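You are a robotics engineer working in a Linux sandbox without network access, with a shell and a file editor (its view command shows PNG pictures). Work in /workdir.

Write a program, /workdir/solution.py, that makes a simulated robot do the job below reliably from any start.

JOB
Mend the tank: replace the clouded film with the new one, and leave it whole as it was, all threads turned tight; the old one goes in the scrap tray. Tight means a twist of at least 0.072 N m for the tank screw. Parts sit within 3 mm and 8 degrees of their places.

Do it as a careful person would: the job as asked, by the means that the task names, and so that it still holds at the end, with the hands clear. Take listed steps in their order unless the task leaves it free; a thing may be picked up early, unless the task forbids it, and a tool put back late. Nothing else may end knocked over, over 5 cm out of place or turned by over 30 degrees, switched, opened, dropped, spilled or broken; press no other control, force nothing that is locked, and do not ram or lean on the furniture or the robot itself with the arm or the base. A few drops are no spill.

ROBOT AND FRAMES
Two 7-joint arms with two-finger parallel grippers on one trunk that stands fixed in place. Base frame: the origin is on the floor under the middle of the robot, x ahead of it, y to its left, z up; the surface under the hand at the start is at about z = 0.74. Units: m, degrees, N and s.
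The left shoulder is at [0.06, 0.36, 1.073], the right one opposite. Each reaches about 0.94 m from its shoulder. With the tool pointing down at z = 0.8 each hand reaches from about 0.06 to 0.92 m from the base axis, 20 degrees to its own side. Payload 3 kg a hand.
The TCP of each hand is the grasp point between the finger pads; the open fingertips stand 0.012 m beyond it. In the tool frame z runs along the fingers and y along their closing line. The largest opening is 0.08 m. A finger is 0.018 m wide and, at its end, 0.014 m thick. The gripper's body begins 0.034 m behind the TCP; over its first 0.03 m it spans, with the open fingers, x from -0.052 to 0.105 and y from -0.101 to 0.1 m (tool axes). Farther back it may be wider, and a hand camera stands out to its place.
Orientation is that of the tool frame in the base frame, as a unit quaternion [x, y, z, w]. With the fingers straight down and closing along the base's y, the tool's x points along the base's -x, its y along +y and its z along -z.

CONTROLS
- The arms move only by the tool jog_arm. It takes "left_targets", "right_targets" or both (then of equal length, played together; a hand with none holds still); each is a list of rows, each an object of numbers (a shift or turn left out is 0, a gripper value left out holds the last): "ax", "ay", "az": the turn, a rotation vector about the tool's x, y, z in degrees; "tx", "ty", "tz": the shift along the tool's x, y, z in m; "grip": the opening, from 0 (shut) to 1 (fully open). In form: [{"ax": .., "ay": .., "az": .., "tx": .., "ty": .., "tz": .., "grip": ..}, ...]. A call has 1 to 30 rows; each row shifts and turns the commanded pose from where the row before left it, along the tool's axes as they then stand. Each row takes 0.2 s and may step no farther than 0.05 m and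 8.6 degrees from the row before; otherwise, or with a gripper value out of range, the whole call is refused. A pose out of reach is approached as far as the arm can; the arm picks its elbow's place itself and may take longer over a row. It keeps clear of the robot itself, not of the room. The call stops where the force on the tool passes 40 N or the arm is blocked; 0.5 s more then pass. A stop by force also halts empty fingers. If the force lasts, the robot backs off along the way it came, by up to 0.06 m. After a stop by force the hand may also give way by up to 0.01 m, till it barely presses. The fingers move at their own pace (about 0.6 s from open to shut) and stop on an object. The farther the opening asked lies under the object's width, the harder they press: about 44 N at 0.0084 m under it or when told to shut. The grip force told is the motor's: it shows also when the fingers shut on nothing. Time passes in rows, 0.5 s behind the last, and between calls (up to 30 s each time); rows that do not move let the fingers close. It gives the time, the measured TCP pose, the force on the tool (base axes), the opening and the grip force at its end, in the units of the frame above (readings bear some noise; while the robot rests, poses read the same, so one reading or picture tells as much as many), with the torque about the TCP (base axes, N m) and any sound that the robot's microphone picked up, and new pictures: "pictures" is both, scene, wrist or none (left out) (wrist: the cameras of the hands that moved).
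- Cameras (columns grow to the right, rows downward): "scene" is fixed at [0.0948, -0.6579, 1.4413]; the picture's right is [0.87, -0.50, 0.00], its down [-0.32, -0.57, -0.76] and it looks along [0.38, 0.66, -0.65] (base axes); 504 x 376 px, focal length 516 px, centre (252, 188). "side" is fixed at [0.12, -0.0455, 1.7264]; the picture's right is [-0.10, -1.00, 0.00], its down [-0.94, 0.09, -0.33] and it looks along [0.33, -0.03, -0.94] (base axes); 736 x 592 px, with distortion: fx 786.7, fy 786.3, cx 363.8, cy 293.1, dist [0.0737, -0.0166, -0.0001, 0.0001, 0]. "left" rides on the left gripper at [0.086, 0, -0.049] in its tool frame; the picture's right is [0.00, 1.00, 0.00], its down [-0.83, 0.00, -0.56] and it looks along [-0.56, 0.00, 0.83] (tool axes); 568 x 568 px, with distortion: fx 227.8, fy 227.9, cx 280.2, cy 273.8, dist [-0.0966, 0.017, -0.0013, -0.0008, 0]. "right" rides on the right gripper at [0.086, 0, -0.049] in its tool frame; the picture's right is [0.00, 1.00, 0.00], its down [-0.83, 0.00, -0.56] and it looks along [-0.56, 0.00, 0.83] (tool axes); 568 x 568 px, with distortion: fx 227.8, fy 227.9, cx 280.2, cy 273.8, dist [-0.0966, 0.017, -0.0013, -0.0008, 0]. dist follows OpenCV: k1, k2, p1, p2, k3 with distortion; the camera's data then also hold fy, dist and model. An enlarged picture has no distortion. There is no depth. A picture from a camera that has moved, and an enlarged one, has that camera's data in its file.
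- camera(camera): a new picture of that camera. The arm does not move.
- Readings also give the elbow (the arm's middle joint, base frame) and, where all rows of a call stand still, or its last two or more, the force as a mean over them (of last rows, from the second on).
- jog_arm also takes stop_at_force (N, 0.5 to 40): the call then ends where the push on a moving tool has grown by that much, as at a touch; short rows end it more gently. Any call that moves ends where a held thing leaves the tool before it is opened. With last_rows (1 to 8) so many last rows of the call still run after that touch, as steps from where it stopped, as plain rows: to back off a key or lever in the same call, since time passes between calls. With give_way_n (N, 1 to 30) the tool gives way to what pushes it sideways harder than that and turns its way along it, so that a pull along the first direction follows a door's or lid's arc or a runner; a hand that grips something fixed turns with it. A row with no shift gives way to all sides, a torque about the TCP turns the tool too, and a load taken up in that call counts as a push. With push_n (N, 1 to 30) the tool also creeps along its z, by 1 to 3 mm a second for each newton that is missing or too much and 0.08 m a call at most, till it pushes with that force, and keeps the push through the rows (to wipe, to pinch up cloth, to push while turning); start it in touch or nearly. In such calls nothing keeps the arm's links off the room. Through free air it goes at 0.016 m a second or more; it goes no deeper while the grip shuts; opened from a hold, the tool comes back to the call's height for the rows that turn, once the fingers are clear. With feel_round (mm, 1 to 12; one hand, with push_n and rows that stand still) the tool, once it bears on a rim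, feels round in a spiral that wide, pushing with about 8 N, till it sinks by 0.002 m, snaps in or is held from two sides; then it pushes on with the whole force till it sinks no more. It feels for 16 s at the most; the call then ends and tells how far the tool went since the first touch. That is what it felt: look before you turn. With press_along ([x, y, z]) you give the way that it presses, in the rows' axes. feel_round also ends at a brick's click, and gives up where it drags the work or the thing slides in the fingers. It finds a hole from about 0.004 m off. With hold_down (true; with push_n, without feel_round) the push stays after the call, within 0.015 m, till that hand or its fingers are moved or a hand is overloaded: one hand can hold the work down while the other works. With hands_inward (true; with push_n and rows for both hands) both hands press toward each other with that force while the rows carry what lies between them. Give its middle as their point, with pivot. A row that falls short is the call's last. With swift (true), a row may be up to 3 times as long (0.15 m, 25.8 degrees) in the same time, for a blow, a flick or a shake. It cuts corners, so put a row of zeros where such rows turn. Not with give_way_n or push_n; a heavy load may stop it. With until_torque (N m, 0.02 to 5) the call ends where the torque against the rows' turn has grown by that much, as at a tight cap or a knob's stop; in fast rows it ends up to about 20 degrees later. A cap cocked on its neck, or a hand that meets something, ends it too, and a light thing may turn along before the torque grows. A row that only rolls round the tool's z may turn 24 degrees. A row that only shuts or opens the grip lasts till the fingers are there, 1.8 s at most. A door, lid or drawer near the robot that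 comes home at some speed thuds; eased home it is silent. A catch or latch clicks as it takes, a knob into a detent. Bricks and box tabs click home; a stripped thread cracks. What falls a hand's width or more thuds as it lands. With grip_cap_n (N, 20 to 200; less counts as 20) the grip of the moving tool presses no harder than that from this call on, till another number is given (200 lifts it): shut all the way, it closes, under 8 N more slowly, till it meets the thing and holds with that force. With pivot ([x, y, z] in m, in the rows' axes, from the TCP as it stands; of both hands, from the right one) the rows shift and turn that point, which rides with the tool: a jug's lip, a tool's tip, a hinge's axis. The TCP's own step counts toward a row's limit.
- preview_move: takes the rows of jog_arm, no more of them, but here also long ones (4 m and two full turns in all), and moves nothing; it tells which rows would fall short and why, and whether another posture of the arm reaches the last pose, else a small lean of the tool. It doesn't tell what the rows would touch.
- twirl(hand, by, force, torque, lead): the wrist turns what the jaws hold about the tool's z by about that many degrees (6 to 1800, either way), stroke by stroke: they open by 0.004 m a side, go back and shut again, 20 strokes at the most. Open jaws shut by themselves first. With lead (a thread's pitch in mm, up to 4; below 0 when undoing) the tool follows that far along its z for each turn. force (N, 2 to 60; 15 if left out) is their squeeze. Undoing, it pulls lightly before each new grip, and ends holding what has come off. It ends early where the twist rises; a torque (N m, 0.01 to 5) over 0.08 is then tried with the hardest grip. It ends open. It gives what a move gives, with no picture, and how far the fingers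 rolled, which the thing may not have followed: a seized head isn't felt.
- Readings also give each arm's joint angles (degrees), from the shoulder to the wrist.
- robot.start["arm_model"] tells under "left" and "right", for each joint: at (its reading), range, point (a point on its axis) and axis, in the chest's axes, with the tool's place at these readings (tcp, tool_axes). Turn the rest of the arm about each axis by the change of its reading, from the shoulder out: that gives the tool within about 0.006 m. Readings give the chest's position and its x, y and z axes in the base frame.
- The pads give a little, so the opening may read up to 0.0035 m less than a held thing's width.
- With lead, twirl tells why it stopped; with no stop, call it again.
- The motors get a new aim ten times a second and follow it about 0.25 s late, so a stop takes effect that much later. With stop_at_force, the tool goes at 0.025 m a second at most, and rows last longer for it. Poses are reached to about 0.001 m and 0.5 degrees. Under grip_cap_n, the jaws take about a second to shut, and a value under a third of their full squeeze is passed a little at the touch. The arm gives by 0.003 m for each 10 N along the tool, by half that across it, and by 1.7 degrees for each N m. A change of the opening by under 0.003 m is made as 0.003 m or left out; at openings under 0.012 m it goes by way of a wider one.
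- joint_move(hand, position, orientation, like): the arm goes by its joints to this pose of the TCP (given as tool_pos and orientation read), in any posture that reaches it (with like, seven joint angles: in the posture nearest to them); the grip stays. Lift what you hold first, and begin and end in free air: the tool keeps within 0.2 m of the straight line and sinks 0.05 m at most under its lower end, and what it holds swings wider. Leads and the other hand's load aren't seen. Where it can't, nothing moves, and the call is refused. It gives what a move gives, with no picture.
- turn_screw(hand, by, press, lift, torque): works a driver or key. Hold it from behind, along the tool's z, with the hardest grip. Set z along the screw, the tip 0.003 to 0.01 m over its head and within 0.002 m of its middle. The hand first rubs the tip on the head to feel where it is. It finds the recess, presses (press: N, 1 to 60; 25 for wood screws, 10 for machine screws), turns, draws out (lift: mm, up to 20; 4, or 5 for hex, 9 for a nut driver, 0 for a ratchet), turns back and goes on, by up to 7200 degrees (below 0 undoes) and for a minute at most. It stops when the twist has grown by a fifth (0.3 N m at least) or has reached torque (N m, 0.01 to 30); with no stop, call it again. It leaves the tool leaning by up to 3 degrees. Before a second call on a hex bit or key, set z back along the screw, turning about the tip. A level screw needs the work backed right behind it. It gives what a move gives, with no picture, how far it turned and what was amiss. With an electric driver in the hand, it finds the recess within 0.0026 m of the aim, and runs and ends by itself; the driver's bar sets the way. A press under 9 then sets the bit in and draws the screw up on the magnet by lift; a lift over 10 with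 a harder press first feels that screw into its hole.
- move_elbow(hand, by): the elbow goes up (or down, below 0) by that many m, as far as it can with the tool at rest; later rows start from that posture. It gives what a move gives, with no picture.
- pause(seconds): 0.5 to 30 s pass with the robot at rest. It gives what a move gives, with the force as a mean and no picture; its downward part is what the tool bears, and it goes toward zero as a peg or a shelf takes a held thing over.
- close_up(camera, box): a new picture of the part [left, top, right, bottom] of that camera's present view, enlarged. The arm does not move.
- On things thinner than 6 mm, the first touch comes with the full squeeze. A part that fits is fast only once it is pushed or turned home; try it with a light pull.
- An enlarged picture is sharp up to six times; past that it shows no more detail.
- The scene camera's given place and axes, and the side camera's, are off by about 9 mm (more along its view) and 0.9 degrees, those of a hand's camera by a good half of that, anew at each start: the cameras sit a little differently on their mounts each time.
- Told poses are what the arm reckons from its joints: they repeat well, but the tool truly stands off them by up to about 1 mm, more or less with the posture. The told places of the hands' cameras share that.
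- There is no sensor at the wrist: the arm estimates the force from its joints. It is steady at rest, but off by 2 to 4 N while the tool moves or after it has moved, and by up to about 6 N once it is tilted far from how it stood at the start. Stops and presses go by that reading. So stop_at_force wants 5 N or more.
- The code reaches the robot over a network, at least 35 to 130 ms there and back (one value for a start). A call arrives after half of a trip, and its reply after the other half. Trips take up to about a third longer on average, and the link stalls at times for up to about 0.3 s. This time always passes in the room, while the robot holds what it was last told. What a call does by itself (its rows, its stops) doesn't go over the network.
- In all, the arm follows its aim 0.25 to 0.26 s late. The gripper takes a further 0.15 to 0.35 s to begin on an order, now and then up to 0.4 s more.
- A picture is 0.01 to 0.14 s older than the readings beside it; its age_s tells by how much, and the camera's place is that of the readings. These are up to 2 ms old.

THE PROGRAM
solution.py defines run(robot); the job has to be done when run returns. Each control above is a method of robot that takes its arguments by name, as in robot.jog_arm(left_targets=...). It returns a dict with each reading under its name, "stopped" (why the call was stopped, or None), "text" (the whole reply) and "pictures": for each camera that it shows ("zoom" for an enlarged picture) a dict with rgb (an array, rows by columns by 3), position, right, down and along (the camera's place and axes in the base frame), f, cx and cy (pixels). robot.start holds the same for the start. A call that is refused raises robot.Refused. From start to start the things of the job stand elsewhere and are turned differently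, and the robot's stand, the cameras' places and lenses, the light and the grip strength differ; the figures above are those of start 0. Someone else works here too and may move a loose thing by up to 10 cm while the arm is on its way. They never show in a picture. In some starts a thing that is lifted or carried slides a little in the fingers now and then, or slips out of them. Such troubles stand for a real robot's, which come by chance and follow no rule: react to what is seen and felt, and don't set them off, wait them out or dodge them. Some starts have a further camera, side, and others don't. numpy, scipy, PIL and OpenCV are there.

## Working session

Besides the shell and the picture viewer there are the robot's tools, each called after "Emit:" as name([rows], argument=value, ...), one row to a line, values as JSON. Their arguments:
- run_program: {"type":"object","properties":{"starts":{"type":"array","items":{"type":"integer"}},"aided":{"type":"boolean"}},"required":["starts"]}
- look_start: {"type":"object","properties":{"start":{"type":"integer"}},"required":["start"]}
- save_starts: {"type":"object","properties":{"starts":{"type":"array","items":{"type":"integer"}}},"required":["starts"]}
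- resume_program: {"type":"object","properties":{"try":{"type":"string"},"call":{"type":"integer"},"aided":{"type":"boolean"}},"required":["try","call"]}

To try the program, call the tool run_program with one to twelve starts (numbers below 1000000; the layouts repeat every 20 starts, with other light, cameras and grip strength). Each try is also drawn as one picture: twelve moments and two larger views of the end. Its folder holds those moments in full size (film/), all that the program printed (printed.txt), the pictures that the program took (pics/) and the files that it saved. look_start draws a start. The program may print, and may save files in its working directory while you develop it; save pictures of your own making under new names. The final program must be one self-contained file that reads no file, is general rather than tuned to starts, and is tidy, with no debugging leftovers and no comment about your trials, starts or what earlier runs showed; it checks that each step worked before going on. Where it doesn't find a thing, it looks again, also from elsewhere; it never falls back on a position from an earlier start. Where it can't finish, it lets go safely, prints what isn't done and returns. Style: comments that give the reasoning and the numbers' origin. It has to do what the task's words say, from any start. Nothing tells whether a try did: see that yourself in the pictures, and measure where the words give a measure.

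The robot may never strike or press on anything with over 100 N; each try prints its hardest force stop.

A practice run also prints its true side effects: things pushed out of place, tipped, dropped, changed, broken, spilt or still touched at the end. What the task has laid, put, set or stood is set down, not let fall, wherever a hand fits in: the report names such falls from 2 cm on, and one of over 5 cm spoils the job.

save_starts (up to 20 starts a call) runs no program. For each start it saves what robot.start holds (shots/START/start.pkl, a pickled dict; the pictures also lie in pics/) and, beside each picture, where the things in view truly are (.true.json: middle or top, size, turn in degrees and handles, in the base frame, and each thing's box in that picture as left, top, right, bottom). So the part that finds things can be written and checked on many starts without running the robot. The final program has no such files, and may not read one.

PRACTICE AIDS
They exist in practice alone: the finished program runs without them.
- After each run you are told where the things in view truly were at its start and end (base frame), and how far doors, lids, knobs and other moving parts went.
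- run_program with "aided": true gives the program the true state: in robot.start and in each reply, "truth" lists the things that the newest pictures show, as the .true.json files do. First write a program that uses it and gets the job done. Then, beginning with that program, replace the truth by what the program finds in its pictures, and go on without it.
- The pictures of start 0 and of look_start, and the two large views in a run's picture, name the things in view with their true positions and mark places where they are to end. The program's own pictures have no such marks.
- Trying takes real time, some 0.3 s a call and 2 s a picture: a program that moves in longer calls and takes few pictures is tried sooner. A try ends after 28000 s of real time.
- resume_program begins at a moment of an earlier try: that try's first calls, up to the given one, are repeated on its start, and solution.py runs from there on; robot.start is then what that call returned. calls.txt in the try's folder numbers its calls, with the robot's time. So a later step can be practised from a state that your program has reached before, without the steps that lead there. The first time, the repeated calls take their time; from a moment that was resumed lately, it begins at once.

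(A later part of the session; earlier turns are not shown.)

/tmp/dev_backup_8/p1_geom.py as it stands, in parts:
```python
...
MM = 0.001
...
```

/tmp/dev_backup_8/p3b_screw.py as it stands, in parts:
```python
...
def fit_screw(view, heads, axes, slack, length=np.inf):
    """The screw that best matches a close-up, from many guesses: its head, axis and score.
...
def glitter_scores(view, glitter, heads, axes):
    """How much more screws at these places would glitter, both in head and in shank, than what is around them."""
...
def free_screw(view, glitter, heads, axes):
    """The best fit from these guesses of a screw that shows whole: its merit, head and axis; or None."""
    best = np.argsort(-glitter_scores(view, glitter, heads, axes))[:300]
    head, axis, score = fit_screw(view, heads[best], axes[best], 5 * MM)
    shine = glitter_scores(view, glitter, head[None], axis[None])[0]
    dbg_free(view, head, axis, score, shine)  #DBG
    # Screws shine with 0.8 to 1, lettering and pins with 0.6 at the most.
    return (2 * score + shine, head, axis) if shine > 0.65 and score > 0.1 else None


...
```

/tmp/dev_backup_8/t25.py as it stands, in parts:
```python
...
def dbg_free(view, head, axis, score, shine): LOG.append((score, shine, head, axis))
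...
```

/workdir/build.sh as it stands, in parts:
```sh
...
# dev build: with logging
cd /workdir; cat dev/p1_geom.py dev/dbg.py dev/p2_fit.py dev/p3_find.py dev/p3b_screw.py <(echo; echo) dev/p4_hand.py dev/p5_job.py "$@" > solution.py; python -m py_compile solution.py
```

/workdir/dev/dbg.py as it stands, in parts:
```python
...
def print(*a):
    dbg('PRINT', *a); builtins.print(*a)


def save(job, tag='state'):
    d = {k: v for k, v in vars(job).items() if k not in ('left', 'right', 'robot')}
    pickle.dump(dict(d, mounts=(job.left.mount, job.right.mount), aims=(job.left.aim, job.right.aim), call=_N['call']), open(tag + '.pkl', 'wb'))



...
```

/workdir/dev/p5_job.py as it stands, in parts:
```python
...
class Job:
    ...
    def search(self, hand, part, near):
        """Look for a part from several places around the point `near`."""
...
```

Emit:
resume_program(try="046_start115", call=615, aided=true)

```text
start 115: the program ran to its end; ended at 1246 s after 50 calls; force stops 0; side effects: none; picture: runs/048_start115/film.png
truly, at the start (base frame, m): film middle [0.52, 0.17, 0.761], turned -92.0 degrees; blue clamp ring middle [0.53, -0.025, 0.782], turned -90.0 degrees; tank screw middle [0.483, 0.025, 0.78], turned -90.0 degrees; tank screw middle [0.483, -0.075, 0.78], turned -90.0 degrees; tank screw middle [0.577, 0.025, 0.78], turned -90.0 degrees; tank screw middle [0.577, -0.075, 0.78], turned -90.0 degrees; clouded film middle [0.53, -0.025, 0.783], turned -90.0 degrees; scrap tray top [0.5, -0.255, 0.753], turned 90.0 degrees; teal work t-shirt middle [0.799, 0.365, 0.781], its own corners (two of the hem, then the upper outer ends) [[0.843, 0.501, 0.742], [0.817, 0.365, 0.741], [0.722, 0.451, 0.743], [0.878, 0.435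, 0.741]], the middle of its top edge [0.79, 0.226, 0.749], 13% lying open; scrap tray middle [0.5, -0.255, 0.76], turned -90.0 degrees; resin tank leaflet middle [0.748, -0.001, 0.873], turned -88.0 degrees; folded teal t-shirt middle [0.477, 0.491, 0.769], turned -89.0 degrees; resin tank body middle [0.53, -0.025, 0.769], turned -90.0 degrees; folded teal t-shirt middle [0.494, 0.496, 0.749], turned -91.0 degrees; stubby screwdriver middle [0.335, -0.192, 0.797], turned 95.0 degrees; resin tank parts board middle [0.46, -0.025, 0.759], turned -90.0 degrees
truly, at the end (base frame, m): film middle [0.527, -0.026, 0.783], turned -90.0 degrees; blue clamp ring middle [0.527, -0.026, 0.782], turned -90.0 degrees; tank screw middle [0.48, 0.024, 0.784], turned -98.0 degrees; tank screw middle [0.343, 0.138, 0.758], turned -63.0 degrees; tank screw middle [0.343, 0.171, 0.758], turned -112.0 degrees; tank screw middle [0.39, -0.011, 0.752], turned 78.0 degrees; clouded film middle [0.497, -0.255, 0.761], turned 0.0 degrees; scrap tray top [0.499, -0.256, 0.753], turned 90.0 degrees; folded teal t-shirt middle [0.477, 0.491, 0.769], turned -89.0 degrees; stubby screwdriver middle [0.333, -0.193, 0.797], turned 95.0 degrees; folded teal t-shirt middle [0.494, 0.496, 0.749], turned -91.0 degrees; scrap tray middle [0.499, -0.256, 0.76], turned -90.0 degrees
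.6  45.3 -96. ] elbow [0.29 0.37 1.31] None 1165.8
at [0.4  0.04 0.87] -170 J [-31.9  29.7  71.3 139.7 -47.2  40.  -93.7] elbow [0.25 0.39 1.33] None 1167.3
at [ 0.53 -0.04  0.87] -170 J [-10.9  45.1  56.9 109.7 -47.9  53.1 -99.8] elbow [0.32 0.34 1.26] None 1169.0
at [0.35 0.24 0.87] -170 J [-100.3   32.2  107.6  167.8  -56.5   37.4 -109.5] elbow [0.11 0.52 1.35] None 1171.8
at [ 0.5  -0.04  0.87] 30 J [ 16.1  26.6  26.  117.4 -17.8  39.7  83.6] elbow [0.25 0.27 1.32] None 1187.5
at [0.34 0.01 0.87] 30 J [ 16.6   6.5  33.3 147.3  -7.7  27.4  86.5] elbow [0.15 0.29 1.38] None 1189.6
at [0.36 0.06 0.87] 30 J [ 12.3   2.4  31.5 152.1  -2.7  25.8  76.2] elbow [0.13 0.3  1.39] None 1191.0
at [ 0.38 -0.12  0.87] 30 J [ 26.5  25.5  30.1 120.5 -20.   38.9  99.9] elbow [0.22 0.23 1.33] None 1193.0
at [ 0.42 -0.05  0.87] 30 J [ 19.   20.7  29.5 127.4 -17.3  35.6  91. ] elbow [0.22 0.26 1.34] None 1194.5
at [ 0.46 -0.01  0.87] 0 J [  8.9  20.6  33.1 128.7 -19.2  35.2  55.9] elbow [0.23 0.29 1.34] None 1196.3
at [ 0.48 -0.05  0.87] 30 J [ 17.6  26.1  27.5 118.7 -18.6  39.2  87.2] elbow [0.24 0.26 1.33] None 1198.1
at [ 0.41 -0.1   0.87] 30 J [ 24.   24.8  28.7 121.2 -19.   38.2  95.3] elbow [0.23 0.24 1.33] None 1199.7
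at [0.47 0.29 0.87] -90 J [-23.6   0.7  33.8 153.8  -1.3  25.4 -78.6] elbow [0.15 0.35 1.39] None 1203.7
at [0.54 0.09 0.87] -90 J [ -7.1  23.1  36.4 126.  -23.1  37.3 -44.2] elbow [0.25 0.33 1.34] None 1205.9
at [0.42 0.14 0.87] -90 J [-15.5   2.6  45.6 152.1  -5.   26.  -55.4] elbow [0.15 0.32 1.39] None 1207.7
at [0.54 0.07 0.87] 30 J [  8.5  21.3  22.7 124.8 -13.7  36.2  70.9] elbow [0.24 0.3  1.34] None 1211.9
at [0.5  0.08 0.87] -90 J [-14.7  20.2  45.4 133.2 -25.7  35.  -39.7] elbow [0.23 0.34 1.35] None 1215.9
at [0.5  0.05 0.87] -170 J [ -22.2   32.    57.1  126.4  -41.2   42.8 -106.8] elbow [0.28 0.37 1.32] None 1219.2
at [0.49 0.18 0.87] 30 J [ -5.7   8.3  26.7 144.2  -7.4  28.5  57.3] elbow [0.18 0.34 1.37] None 1225.4
at [0.36 0.19 0.87] 30 J [ -0.6 -11.8  34.3 166.9  17.1  23.8  47.5] elbow [0.06 0.31 1.4 ] None 1227.2
at [0.53 0.3  0.87] 30 J [-16.2   9.8  21.9 141.9  -7.   29.3  41.5] elbow [0.19 0.37 1.37] None 1229.5
at [0.52 0.31 0.87] 0 J [-19.6   7.9  24.9 144.6  -7.1  28.5  11.2] elbow [0.18 0.37 1.38] None 1231.3
at [ 0.54 -0.08  0.87] -170 J [   0.5   44.7   48.3  101.7  -41.1   53.3 -103.4] elbow [0.32 0.3  1.26] None 1236.8
at [0.53 0.24 0.87] 30 J [ -4.3  10.1  18.3 141.   -6.   29.5  48.7] elbow [0.19 0.34 1.37] None 1243.0
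```

```bash
cd /workdir && grep "PRINT\|UNW" runs/048_start115/log.txt | cut -c1-170 | head -28; grep -c UNWOUND runs/048_start115/log.txt
```

```text
[0 0] PRINT start [0.55 0.2  0.87] 0 J [ 144.   -23.6 -127.5  132.7  -31.7   37.2   40.5] elbow [0.24 0.41 1.34] None 1080.0
[3 1090] UNWOUND [ -4.2 -35.1   3.7 147.7   2.2  67.4  -2. ] None
[3 1090] PRINT unwound [0.42 0.36 1.1 ] 0 J [ -4.2 -35.1   3.7 147.7   2.2  67.4  -2. ] elbow [-0.05  0.35  1.38] None 1089.5
[3 1090] PRINT 67.4, -2.0]
[5 1094] PRINT at [ 0.55 -0.15  0.87] 0 J [ 27.9  43.3  22.4  88.2 -19.3  52.4  56.7] elbow [0.29 0.2  1.25] None 1094.4
[6 1098] PRINT at [ 0.57 -0.08  0.83] -80 J [ 10.7  46.2  34.3  96.2 -33.3  48.1 -20.5] elbow [0.32 0.26 1.24] None 1097.6
[7 1099] PRINT at [ 0.47 -0.02  0.87] -90 J [ -1.6  27.4  44.3 123.9 -30.4  40.  -26.4] elbow [0.26 0.31 1.33] None 1099.2
[8 1103] PRINT at [0.34 0.23 0.87] 0 J [ -7.7 -19.7  42.  172.4  32.   25.6   3. ] elbow [0.02 0.3  1.39] None 1102.6
[9 1105] PRINT at [0.53 0.14 0.87] 30 J [-17.6  20.1  41.6 132.2 -23.6  35.2  71.9] elbow [0.23 0.36 1.35] None 1104.8
[10 1111] PRINT at [0.45 0.29 0.87] -170 J [ -86.5   35.7   87.8  152.3  -58.7   42.9 -119.2] elbow [0.15 0.54 1.33] None 1111.0
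[11 1114] PRINT at [ 0.51 -0.14  0.87] -90 J [  8.6  49.1  48.5  94.7 -42.7  56.5 -17.8] elbow [0.32 0.26 1.24] None 1114.4
[12 1118] PRINT at [0.34 0.19 0.87] 30 J [-11.7 -17.7  51.5 168.5  32.2  26.4  39. ] elbow [0.03 0.29 1.39] None 1118.4
[13 1120] PRINT at [0.37 0.26 0.87] 0 J [-13.7 -14.7  38.4 168.8  22.5  24.5   3. ] elbow [0.06 0.31 1.4 ] None 1120.2
[14 1126] PRINT at [0.4  0.05 0.87] -170 J [   2.8    8.3   38.4  145.5  -11.1   28.6 -119.5] elbow [0.17 0.3  1.38] None 1125.6
[15 1131] PRINT at [ 0.34 -0.09  0.87] 0 J [ 40.3  16.1  17.5 131.9  -8.6  33.1  64.4] elbow [0.17 0.24 1.35] None 1131.0
[16 1136] PRINT at [0.47 0.14 0.87] -170 J [  -4.8    9.1   31.5  143.7   -9.6   28.8 -135.1] elbow [0.18 0.33 1.37] None 1136.4
[17 1142] PRINT at [0.41 0.32 0.87] 30 J [-17.2  -8.   25.9 163.9   8.8  23.5  30.5] elbow [0.1  0.33 1.4 ] None 1142.4
[18 1144] PRINT at [0.48 0.16 0.87] 30 J [ -8.7   9.3  33.1 143.7 -10.5  29.   63.3] elbow [0.18 0.33 1.37] None 1144.4
[19 1146] PRINT at [0.48 0.04 0.87] 30 J [  4.6  19.   32.2 130.6 -17.8  34.6  80.1] elbow [0.23 0.3  1.35] None 1146.2
[20 1148] PRINT at [0.49 0.1  0.87] 0 J [ -9.   15.8  38.7 136.6 -18.4  32.   44.4] elbow [0.21 0.33 1.36] None 1148.0
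[21 1154] PRINT at [0.4  0.08 0.87] -170 J [ -42.4   23.5   76.6  146.6  -42.2   35.3 -100.7] elbow [0.22 0.4  1.36] None 1153.5
[22 1160] PRINT at [0.54 0.02 0.87] 30 J [ 10.2  25.3  25.6 119.4 -16.6  38.8  76.6] elbow [0.25 0.29 1.33] None 1159.7
[23 1166] PRINT at [0.46 0.   0.87] -170 J [-21.9  35.8  63.5 127.8 -47.6  45.3 -96. ] elbow [0.29 0.37 1.31] None 1165.8
[24 1167] PRINT at [0.4  0.04 0.87] -170 J [-31.9  29.7  71.3 139.7 -47.2  40.  -93.7] elbow [0.25 0.39 1.33] None 1167.3
[25 1169] PRINT at [ 0.53 -0.04  0.87] -170 J [-10.9  45.1  56.9 109.7 -47.9  53.1 -99.8] elbow [0.32 0.34 1.26] None 1169.0
[26 1172] PRINT at [0.35 0.24 0.87] -170 J [-100.3   32.2  107.6  167.8  -56.5   37.4 -109.5] elbow [0.11 0.52 1.35] None 1171.8
[28 1183] UNWOUND [ -4.5 -35.1   4.  147.7   2.3  67.5  -2. ] None
[30 1188] PRINT at [ 0.5  -0.04  0.87] 30 J [ 16.1  26.6  26.  117.4 -17.8  39.7  83.6] elbow [0.25 0.27 1.32] None 1187.5
2
```

View /workdir/runs/048_start115/film.png

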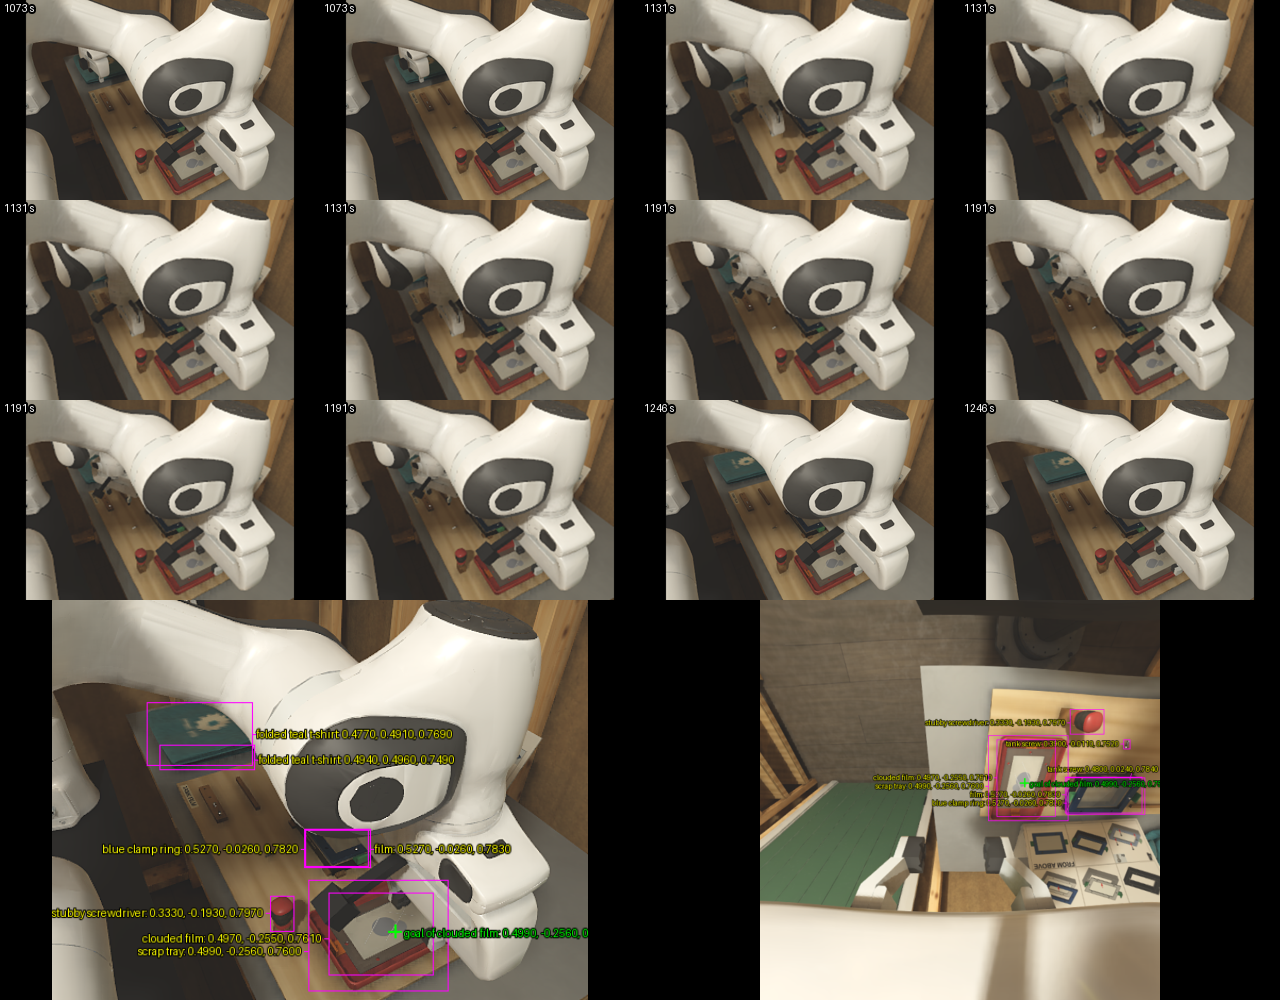

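```bash
cd /workdir && sed -i 's/if abs(self.reading(.joint angles.)\[0\]) > 100:/if abs(self.reading('"'"'joint angles'"'"')[0]) > 120:/' dev/p4_hand.py && grep -n "> 120" dev/p4_hand.py && cat > /tmp/var1.py <<'EOF'
def free_screw(view, glitter, heads, axes):
    best = np.argsort(-glitter_scores(view, glitter, heads, axes))[:300]
    head, axis, score = fit_screw(view, heads[best], axes[best], 5 * MM)
    shine = glitter_scores(view, glitter, head[None], axis[None])[0]
    dbg_free(view, head, axis, score, shine)  #DBG
    return (2 * score + shine, head, axis) if shine > 0.5 and shine + score > 0.76 and score > 0.1 else None
EOF
OMP_NUM_THREADS=1 python dev/t25.py false v/a.png; OMP_NUM_THREADS=1 python dev/t25.py false v/b.png /tmp/var1.py
```

```text
123:        if abs(self.reading('joint angles')[0]) > 120:
285 11
285 16
```

View /workdir/v/b.png

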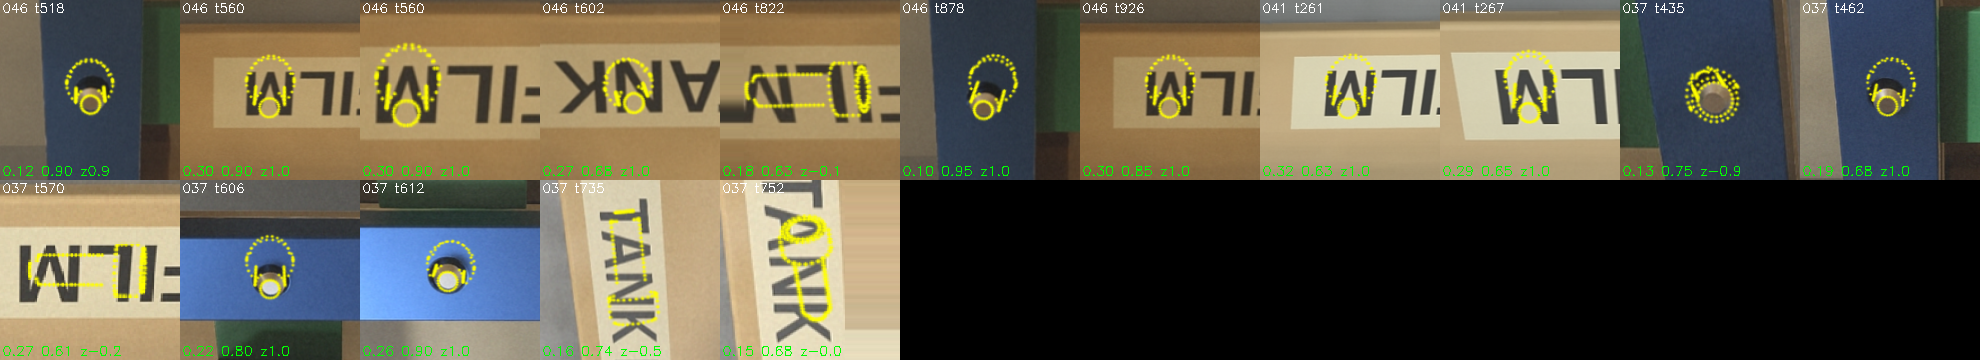

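```bash
cd /workdir && python - <<'EOF'
import sys; sys.path.insert(0,'dev'); from ed import Ed
Ed('dev/p3b_screw.py').rep("""    # Screws shine with 0.8 to 1, lettering and pins with 0.6 at the most.
    return (2 * score + shine, head, axis) if shine > 0.65 and score > 0.1 else None
""","""    # Screws shine with 0.55 to 1.  Lettering and pins may pass too; their height gives them away later.
    return (2 * score + shine, head, axis) if shine > max(0.5, 0.76 - score) and score > 0.1 else None
""").save()
EOF
./build.sh
```

```text
(no output)
```

Emit:
run_program(starts=[115,100,109,112,142,135], aided=true)

```text
start 115: the program ran to its end; ended at 1266 s after 628 calls; force stops 1, the hardest at 40 N; side effects: none; picture: runs/049_start115/film.png
truly, at the start (base frame, m): film middle [0.52, 0.17, 0.761], turned -92.0 degrees; blue clamp ring middle [0.53, -0.025, 0.782], turned -90.0 degrees; tank screw middle [0.483, 0.025, 0.78], turned -90.0 degrees; tank screw middle [0.483, -0.075, 0.78], turned -90.0 degrees; tank screw middle [0.577, 0.025, 0.78], turned -90.0 degrees; tank screw middle [0.577, -0.075, 0.78], turned -90.0 degrees; clouded film middle [0.53, -0.025, 0.783], turned -90.0 degrees; scrap tray top [0.5, -0.255, 0.753], turned 90.0 degrees; teal work t-shirt middle [0.799, 0.365, 0.781], its own corners (two of the hem, then the upper outer ends) [[0.843, 0.501, 0.742], [0.817, 0.365, 0.741], [0.722, 0.451, 0.743], [0.878, 0.435, 0.741]], the middle of its top edge [0.79, 0.226, 0.749], 13% lying open; scrap tray middle [0.5, -0.255, 0.76], turned -90.0 degrees; resin tank leaflet middle [0.748, -0.001, 0.873], turned -88.0 degrees; folded teal t-shirt middle [0.477, 0.491, 0.769], turned -89.0 degrees; resin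 tank body middle [0.53, -0.025, 0.769], turned -90.0 degrees; folded teal t-shirt middle [0.494, 0.496, 0.749], turned -91.0 degrees; stubby screwdriver middle [0.335, -0.192, 0.797], turned 95.0 degrees; resin tank parts board middle [0.46, -0.025, 0.759], turned -90.0 degrees
truly, at the end (base frame, m): film middle [0.53, -0.031, 0.783], turned -90.0 degrees; blue clamp ring middle [0.53, -0.031, 0.782], turned -90.0 degrees; tank screw middle [0.483, 0.019, 0.78], turned -54.0 degrees; tank screw middle [0.482, -0.081, 0.78], turned 15.0 degrees; tank screw middle [0.577, 0.019, 0.78], turned -136.0 degrees; tank screw middle [0.576, -0.081, 0.78], turned -146.0 degrees; clouded film middle [0.497, -0.259, 0.761], turned 0.0 degrees; scrap tray top [0.5, -0.259, 0.753], turned 90.0 degrees; folded teal t-shirt middle [0.477, 0.491, 0.769], turned -89.0 degrees; stubby screwdriver middle [0.334, -0.196, 0.797], turned 94.0 degrees; folded teal t-shirt middle [0.494, 0.496, 0.749], turned -91.0 degrees; scrap tray middle [0.5, -0.259, 0.76], turned -90.0 degrees
The tank is mended.

start 100: the program ran to its end; ended at 1194 s after 599 calls; force stops 1, the hardest at 40 N; side effects: none; picture: runs/049_start100/film.png
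truly, at the start (base frame, m): film middle [0.438, 0.14, 0.765], turned 82.0 degrees; blue clamp ring middle [0.53, -0.075, 0.782], turned -90.0 degrees; tank screw middle [0.483, -0.025, 0.78], turned -90.0 degrees; tank screw middle [0.483, -0.125, 0.78], turned -90.0 degrees; tank screw middle [0.577, -0.025, 0.78], turned -90.0 degrees; tank screw middle [0.577, -0.125, 0.78], turned -90.0 degrees; clouded film middle [0.53, -0.075, 0.783], turned -90.0 degrees; scrap tray top [0.5, -0.305, 0.753], turned 90.0 degrees; teal work t-shirt middle [0.799, 0.316, 0.781], its own corners (two of the hem, then the upper outer ends) [[0.843, 0.451, 0.742], [0.817, 0.315, 0.741], [0.722, 0.401, 0.743], [0.877, 0.385, 0.741]], the middle of its top edge [0.79, 0.176, 0.749], 13% lying open; scrap tray middle [0.5, -0.305, 0.76], turned -90.0 degrees; folded teal t-shirt middle [0.476, 0.441, 0.769], turned -89.0 degrees; resin tank leaflet middle [0.747, -0.097, 0.873], turned -92.0 degrees; folded teal t-shirt middle [0.494, 0.446, 0.749], turned -91.0 degrees; stubby screwdriver middle [0.335, -0.242, 0.797], turned 95.0 degrees; resin tank body middle [0.53, -0.075, 0.769], turned -90.0 degrees; resin tank parts board middle [0.46, -0.075, 0.759], turned -90.0 degrees
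truly, at the end (base frame, m): film middle [0.529, -0.068, 0.783], turned -90.0 degrees; blue clamp ring middle [0.53, -0.069, 0.782], turned -90.0 degrees; tank screw middle [0.482, -0.019, 0.78], turned 16.0 degrees; tank screw middle [0.483, -0.119, 0.78], turned -118.0 degrees; tank screw middle [0.576, -0.019, 0.78], turned -168.0 degrees; tank screw middle [0.577, -0.119, 0.78], turned -161.0 degrees; clouded film middle [0.498, -0.3, 0.761], turned 0.0 degrees; scrap tray top [0.5, -0.3, 0.753], turned 90.0 degrees; folded teal t-shirt middle [0.476, 0.441, 0.769], turned -89.0 degrees; folded teal t-shirt middle [0.494, 0.446, 0.749], turned -91.0 degrees; stubby screwdriver middle [0.335, -0.237, 0.797], turned 95.0 degrees; scrap tray middle [0.5, -0.3, 0.76], turned -90.0 degrees
The tank is mended.

start 109: the program ran to its end; ended at 1321 s after 675 calls; force stops 0; side effects: none; picture: runs/049_start109/film.png
truly, at the start (base frame, m): film middle [0.507, 0.319, 0.766], turned 76.0 degrees; blue clamp ring middle [0.63, 0.125, 0.782], turned -90.0 degrees; tank screw middle [0.583, 0.175, 0.78], turned -90.0 degrees; tank screw middle [0.583, 0.075, 0.78], turned -90.0 degrees; tank screw middle [0.677, 0.175, 0.78], turned -90.0 degrees; tank screw middle [0.677, 0.075, 0.78], turned -90.0 degrees; clouded film middle [0.63, 0.125, 0.783], turned -90.0 degrees; scrap tray top [0.6, -0.105, 0.753], turned 90.0 degrees; scrap tray middle [0.6, -0.105, 0.76], turned -90.0 degrees; stubby screwdriver middle [0.435, -0.042, 0.797], turned 95.0 degrees; resin tank body middle [0.63, 0.125, 0.769], turned -90.0 degrees; resin tank parts board middle [0.56, 0.125, 0.759], turned -90.0 degrees; resin tank leaflet middle [0.857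, 0.104, 0.873], turned -95.0 degrees; folded teal t-shirt middle [0.576, 0.641, 0.769], turned -89.0 degrees; folded teal t-shirt middle [0.593, 0.646, 0.749], turned -91.0 degrees
truly, at the end (base frame, m): film middle [0.626, 0.134, 0.783], turned -90.0 degrees; blue clamp ring middle [0.626, 0.134, 0.782], turned -90.0 degrees; tank screw middle [0.579, 0.183, 0.78], turned 20.0 degrees; tank screw middle [0.58, 0.083, 0.78], turned -30.0 degrees; tank screw middle [0.673, 0.184, 0.78], turned -29.0 degrees; tank screw middle [0.674, 0.084, 0.78], turned -156.0 degrees; clouded film middle [0.597, -0.098, 0.761], turned 1.0 degrees; scrap tray top [0.599, -0.098, 0.753], turned 90.0 degrees; stubby screwdriver middle [0.433, -0.035, 0.797], turned 95.0 degrees; folded teal t-shirt middle [0.576, 0.641, 0.769], turned -89.0 degrees; folded teal t-shirt middle [0.593, 0.646, 0.749], turned -91.0 degrees; scrap tray middle [0.599, -0.098, 0.76], turned -90.0 degrees
the new film does not go down; putting it back
the new film slipped or was held back; looking again
The tank is mended.

start 112: the program ran to its end; ended at 1319 s after 644 calls; force stops 1, the hardest at 40 N; side effects: none; picture: runs/049_start112/film.png
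truly, at the start (base frame, m): film middle [0.551, 0.373, 0.766], turned -15.0 degrees; blue clamp ring middle [0.58, 0.125, 0.782], turned -90.0 degrees; tank screw middle [0.533, 0.175, 0.78], turned -90.0 degrees; tank screw middle [0.533, 0.075, 0.78], turned -90.0 degrees; tank screw middle [0.627, 0.175, 0.78], turned -90.0 degrees; tank screw middle [0.627, 0.075, 0.78], turned -90.0 degrees; clouded film middle [0.58, 0.125, 0.783], turned -90.0 degrees; scrap tray top [0.55, -0.105, 0.753], turned 90.0 degrees; stubby screwdriver middle [0.385, -0.042, 0.797], turned 95.0 degrees; scrap tray middle [0.55, -0.105, 0.76], turned -90.0 degrees; resin tank body middle [0.58, 0.125, 0.769], turned -90.0 degrees; resin tank parts board middle [0.51, 0.125, 0.759], turned -90.0 degrees; resin tank leaflet middle [0.813, 0.126, 0.873], turned -87.0 degrees
truly, at the end (base frame, m): film middle [0.58, 0.122, 0.783], turned -90.0 degrees; blue clamp ring middle [0.58, 0.121, 0.782], turned -90.0 degrees; tank screw middle [0.533, 0.172, 0.78], turned -138.0 degrees; tank screw middle [0.533, 0.072, 0.78], turned 3.0 degrees; tank screw middle [0.627, 0.172, 0.78], turned -143.0 degrees; tank screw middle [0.627, 0.072, 0.78], turned -96.0 degrees; clouded film middle [0.556, -0.101, 0.761], turned -5.0 degrees; scrap tray top [0.549, -0.108, 0.753], turned 90.0 degrees; stubby screwdriver middle [0.385, -0.044, 0.797], turned 95.0 degrees; folded teal t-shirt middle [0.527, 0.641, 0.769], turned -89.0 degrees; folded teal t-shirt middle [0.544, 0.646, 0.749], turned -91.0 degrees; scrap tray middle [0.549, -0.108, 0.76], turned -90.0 degrees
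a screw is no longer held by its head; trying again
The tank is mended.

start 142: the program ran to its end; ended at 1260 s after 621 calls; force stops 0; side effects: none; picture: runs/049_start142/film.png
truly, at the start (base frame, m): film middle [0.421, 0.352, 0.766], turned 176.0 degrees; blue clamp ring middle [0.53, 0.125, 0.782], turned -90.0 degrees; tank screw middle [0.483, 0.175, 0.78], turned -90.0 degrees; tank screw middle [0.483, 0.075, 0.78], turned -90.0 degrees; tank screw middle [0.577, 0.175, 0.78], turned -90.0 degrees; tank screw middle [0.577, 0.075, 0.78], turned -90.0 degrees; clouded film middle [0.53, 0.125, 0.783], turned -90.0 degrees; scrap tray top [0.5, -0.105, 0.753], turned 90.0 degrees; stubby screwdriver middle [0.335, -0.042, 0.797], turned 95.0 degrees; scrap tray middle [0.5, -0.105, 0.76], turned -90.0 degrees; resin tank parts board middle [0.46, 0.125, 0.759], turned -90.0 degrees; resin tank body middle [0.53, 0.125, 0.769], turned -90.0 degrees; folded teal t-shirt middle [0.477, 0.641, 0.769], turned -89.0 degrees; folded teal t-shirt middle [0.494, 0.646, 0.749], turned -91.0 degrees; resin tank leaflet middle [0.747, 0.05, 0.873], turned -91.0 degrees; teal work t-shirt middle [0.799, 0.515, 0.781], its own corners (two of the hem, then the upper outer ends) [[0.843, 0.651, 0.742], [0.817, 0.515, 0.741], [0.722, 0.601, 0.743], [0.878, 0.585, 0.741]], the middle of its top edge [0.79, 0.376, 0.749], 13% lying open
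truly, at the end (base frame, m): film middle [0.536, 0.114, 0.783], turned 90.0 degrees; blue clamp ring middle [0.536, 0.114, 0.782], turned -90.0 degrees; tank screw middle [0.489, 0.165, 0.78], turned -138.0 degrees; tank screw middle [0.488, 0.065, 0.78], turned -23.0 degrees; tank screw middle [0.583, 0.164, 0.78], turned -161.0 degrees; tank screw middle [0.582, 0.064, 0.78], turned 40.0 degrees; clouded film middle [0.502, -0.114, 0.761], turned -1.0 degrees; scrap tray top [0.504, -0.112, 0.753], turned 90.0 degrees; folded teal t-shirt middle [0.477, 0.641, 0.769], turned -89.0 degrees; stubby screwdriver middle [0.338, -0.05, 0.797], turned 94.0 degrees; folded teal t-shirt middle [0.494, 0.646, 0.749], turned -91.0 degrees; scrap tray middle [0.504, -0.112, 0.76], turned -90.0 degrees
The tank is mended.

start 135: the program ran to its end; ended at 1234 s after 602 calls; force stops 0; side effects: none; picture: runs/049_start135/film.png
truly, at the start (base frame, m): film middle [0.52, 0.17, 0.761], turned -92.0 degrees; blue clamp ring middle [0.53, -0.025, 0.782], turned -90.0 degrees; tank screw middle [0.483, 0.025, 0.78], turned -90.0 degrees; tank screw middle [0.483, -0.075, 0.78], turned -90.0 degrees; tank screw middle [0.577, 0.025, 0.78], turned -90.0 degrees; tank screw middle [0.577, -0.075, 0.78], turned -90.0 degrees; clouded film middle [0.53, -0.025, 0.783], turned -90.0 degrees; scrap tray top [0.5, -0.255, 0.753], turned 90.0 degrees; scrap tray middle [0.5, -0.255, 0.76], turned -90.0 degrees; stubby screwdriver middle [0.335, -0.192, 0.797], turned 95.0 degrees; resin tank leaflet middle [0.748, -0.001, 0.873], turned -88.0 degrees; resin tank body middle [0.53, -0.025, 0.769], turned -90.0 degrees; resin tank parts board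 middle [0.46, -0.025, 0.759], turned -90.0 degrees; teal work t-shirt middle [0.799, 0.365, 0.781], its own corners (two of the hem, then the upper outer ends) [[0.843, 0.501, 0.742], [0.817, 0.365, 0.741], [0.722, 0.451, 0.743], [0.878, 0.435, 0.741]], the middle of its top edge [0.79, 0.226, 0.749], 13% lying open; folded teal t-shirt middle [0.477, 0.491, 0.769], turned -89.0 degrees
truly, at the end (base frame, m): film middle [0.532, -0.024, 0.783], turned -90.0 degrees; blue clamp ring middle [0.532, -0.024, 0.782], turned -90.0 degrees; tank screw middle [0.485, 0.026, 0.78], turned 13.0 degrees; tank screw middle [0.485, -0.074, 0.78], turned -77.0 degrees; tank screw middle [0.579, 0.025, 0.78], turned 46.0 degrees; tank screw middle [0.579, -0.075, 0.78], turned -160.0 degrees; clouded film middle [0.499, -0.255, 0.761], turned 0.0 degrees; scrap tray top [0.501, -0.255, 0.753], turned 90.0 degrees; folded teal t-shirt middle [0.477, 0.491, 0.769], turned -89.0 degrees; stubby screwdriver middle [0.336, -0.191, 0.797], turned 95.0 degrees; folded teal t-shirt middle [0.494, 0.496, 0.749], turned -91.0 degrees; scrap tray middle [0.501, -0.255, 0.76], turned -90.0 degrees
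The tank is mended.
```

```bash
cd /workdir; for r in runs/049_*; do echo "== $r"; grep -h "EXCESS\|UNWOUND\|PRINT" $r/log.txt | cut -c1-140; python - "$r" <<'EOF'
import re,sys
L=open(sys.argv[1]+'/log.txt').read().splitlines()
J=[float(m.group(1)) for l in L for m in [re.search(r' l \d+ .*J1 (-?\d+)',l)] if m]
print('  J1 range',min(J),max(J))
for i,l in enumerate(L):
    if 'stops so far' in l:
        for x in L[max(i-3,0):i+3]: print('   ',re.sub(r' +',' ',re.sub(r' M \[[^]]*\]','',x))[:330])
        break
EOF
done; python dev/feeds.py '049_*'
```

```text
== runs/049_start100
[597 1189] PRINT The tank is mended.
  J1 range -21.0 49.0
    [275 559] SCREW score 0.56 head [346.14 158.27 774.07] axis [ 0. -0.03 -1. ] held [-1. 0.15 8.66 3.99 -1.86 0.06]
    [276 560] l 3 {'stop_at_force': 20} at [345. 158.4 779.6] yaw -80 err [ 0.41 0.33 0.24 -0.05 -0.06 -0.19] F [ 1.3 -2.4 2.2] open 7.6/41 J7 -6.5 J1 25 elbow 1.36 
    [276 560] TAP (0, 0, 0) aim 6.0 got 5.76
    [277 562] l 4 {'stop_at_force': 20} at [345.3 158.2 774.3] yaw -80 err [ 0.71 0.13 0.44 -0.06 0.1 -0.27] F [ 1.8 -0.1 1.5] open 7.6/41 J7 -4.7 J1 26 elbow 1.36 {'stopped': 'stopped in row 4 (left hand): the force on the tool passed its limit at 40 N (the readings are from after the stop); the commanded pose is now the measured o
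    [277 562] TAP (0, 0, 0) aim 11.5 got 11.06
    [278 563] l 1 at [345.2 158.2 774.4] yaw -80 err [-0.1 0. 0.1 0. 0. 0. ] F [ 2.3 -0.3 1.5] open 14.7/0 J7 -4.7 J1 26 elbow 1.36 {'stops so far': '1, the hardest at 40 N'}
== runs/049_start109
[218 501] PRINT the new film does not go down; putting it back
[261 567] PRINT the new film slipped or was held back; looking again
[672 1315] PRINT The tank is mended.
  J1 range -56.0 39.0
== runs/049_start112
[401 720] PRINT a screw is no longer held by its head; trying again
[641 1313] PRINT The tank is mended.
  J1 range -32.0 58.0
    [128 386] HELD clamp ring [0.18 0.08 0.38 0.15 0.32 0.04]
    [129 387] l 2 at [388.9 102.7 782. ] yaw -90 err [ 0.34 -0.83 -0.65 -0.21 0.05 0.04] F [-1.1 -0.6 -2.3] open 17.5/24 J7 -59.8 J1 48 elbow 1.35 
    [129 387] AIM clamp ring [-0.82 -0.34 19.31 0.05 0.21 0.04]
    [130 390] l 11 {'stop_at_force': 8} at [389.2 102.7 763.1] yaw -90 err [ 0.64 -0.83 0.95 -0.21 0.05 0.04] F [-1.3 0.2 -2.6] open 17.6/24 J7 -60.8 J1 46 elbow 1.34 {'stopped': 'stopped in row 11 (left hand): the force on the tool passed its limit at 40 N (the readings are from after the stop); the commanded pose is now the measur
    [132 391] truth [(bluecl,[0.436,0.104,0.753],-90.0,0),(tanksc,[0.388,0.153,0.758],-135.0,0),(tanksc,[0.389,0.053,0.758],7.0,0),(tanksc,[0.482,0.154,0.758],-135.0,0),(tanksc,[0.483,0.054,0.758],-115.0,0)]
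    [132 391] fit clamp_ring share 0.95 pose [435.59 103.77 757.31] head 90.15 tilt 0.27 moved [ 0.16 -0.07 -0.09 0.13 -0.02 0. ] paint v 74 pic 87 blue 0.25
== runs/049_start115
[626 1260] PRINT The tank is mended.
  J1 range -12.0 60.0
    [280 568] l 15 at [346.4 206.3 788.1] yaw -80 err [ 1.59 0.78 -0.63 -0.09 0.07 0.14] F [ 0.3 -0.6 -0.5] open 7.8/31 J7 -53.8 J1 30 elbow 1.37 
    [282 569] truth [(tanksc,[0.347,0.206,0.773],-154.0,1)]
    [282 569] SCREW score 0.54 head [346.35 204.76 779.1 ] axis [ 0. -0. -1.] held [ 0.11 0.05 7.3 -0.26 -0.18 -0. ]
    [283 571] l 5 {'stop_at_force': 20} at [344.7 204.8 783.9] yaw -80 err [-0.11 -0.58 3.86 -0.23 -0.21 -0.34] F [ 1. -0.6 -0.5] open 7.8/31 J7 -57.8 J1 33 elbow 1.37 {'stopped': 'stopped in row 5 (left hand): the force on the tool passed its limit at 40 N (the readings are from after the stop); the commanded pose is now the measur
    [283 571] TAP (0, 0, 0) aim 3.0 got -0.86
    [284 572] l 2 at [345.3 205.4 788.3] yaw -80 err [0.49 0.02 0.26 0.06 0.3 0.07] F [ 0.2 -0.7 -0.7] open 7.8/31 J7 -56.8 J1 34 elbow 1.37 {'stops so far': '1, the hardest at 40 N'}
== runs/049_start135
[600 1229] PRINT The tank is mended.
  J1 range 0.0 74.0
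== runs/049_start142
[619 1254] PRINT The tank is mended.
  J1 range -13.0 135.0
48 arrival error pct 50/90/97/max [0.69 1.23 1.5  1.77]
0 0.5 16 rim taps>1: 0 deep taps>1: 16 >5: 1 side force median 2.5
0.5 1 21 rim taps>1: 1 deep taps>1: 21 >5: 1 side force median 2.6
1 1.5 9 rim taps>1: 1 deep taps>1: 9 >5: 0 side force median 3.1
1.5 9 2 rim taps>1: 1 deep taps>1: 2 >5: 0 side force median 2.0
049_start115 444 put the sc err [0.68 0.41 0.71] held [ 1.2  0.1  6.9  1.3 -0.6  0. ] taps 1 6 F 4
049_start142 375 put the sc err [-0.18 -0.05 -0.36] held [ 0.6  0.1  9.5 -0.6 -1.  -0. ] taps 1 6 F 3
```

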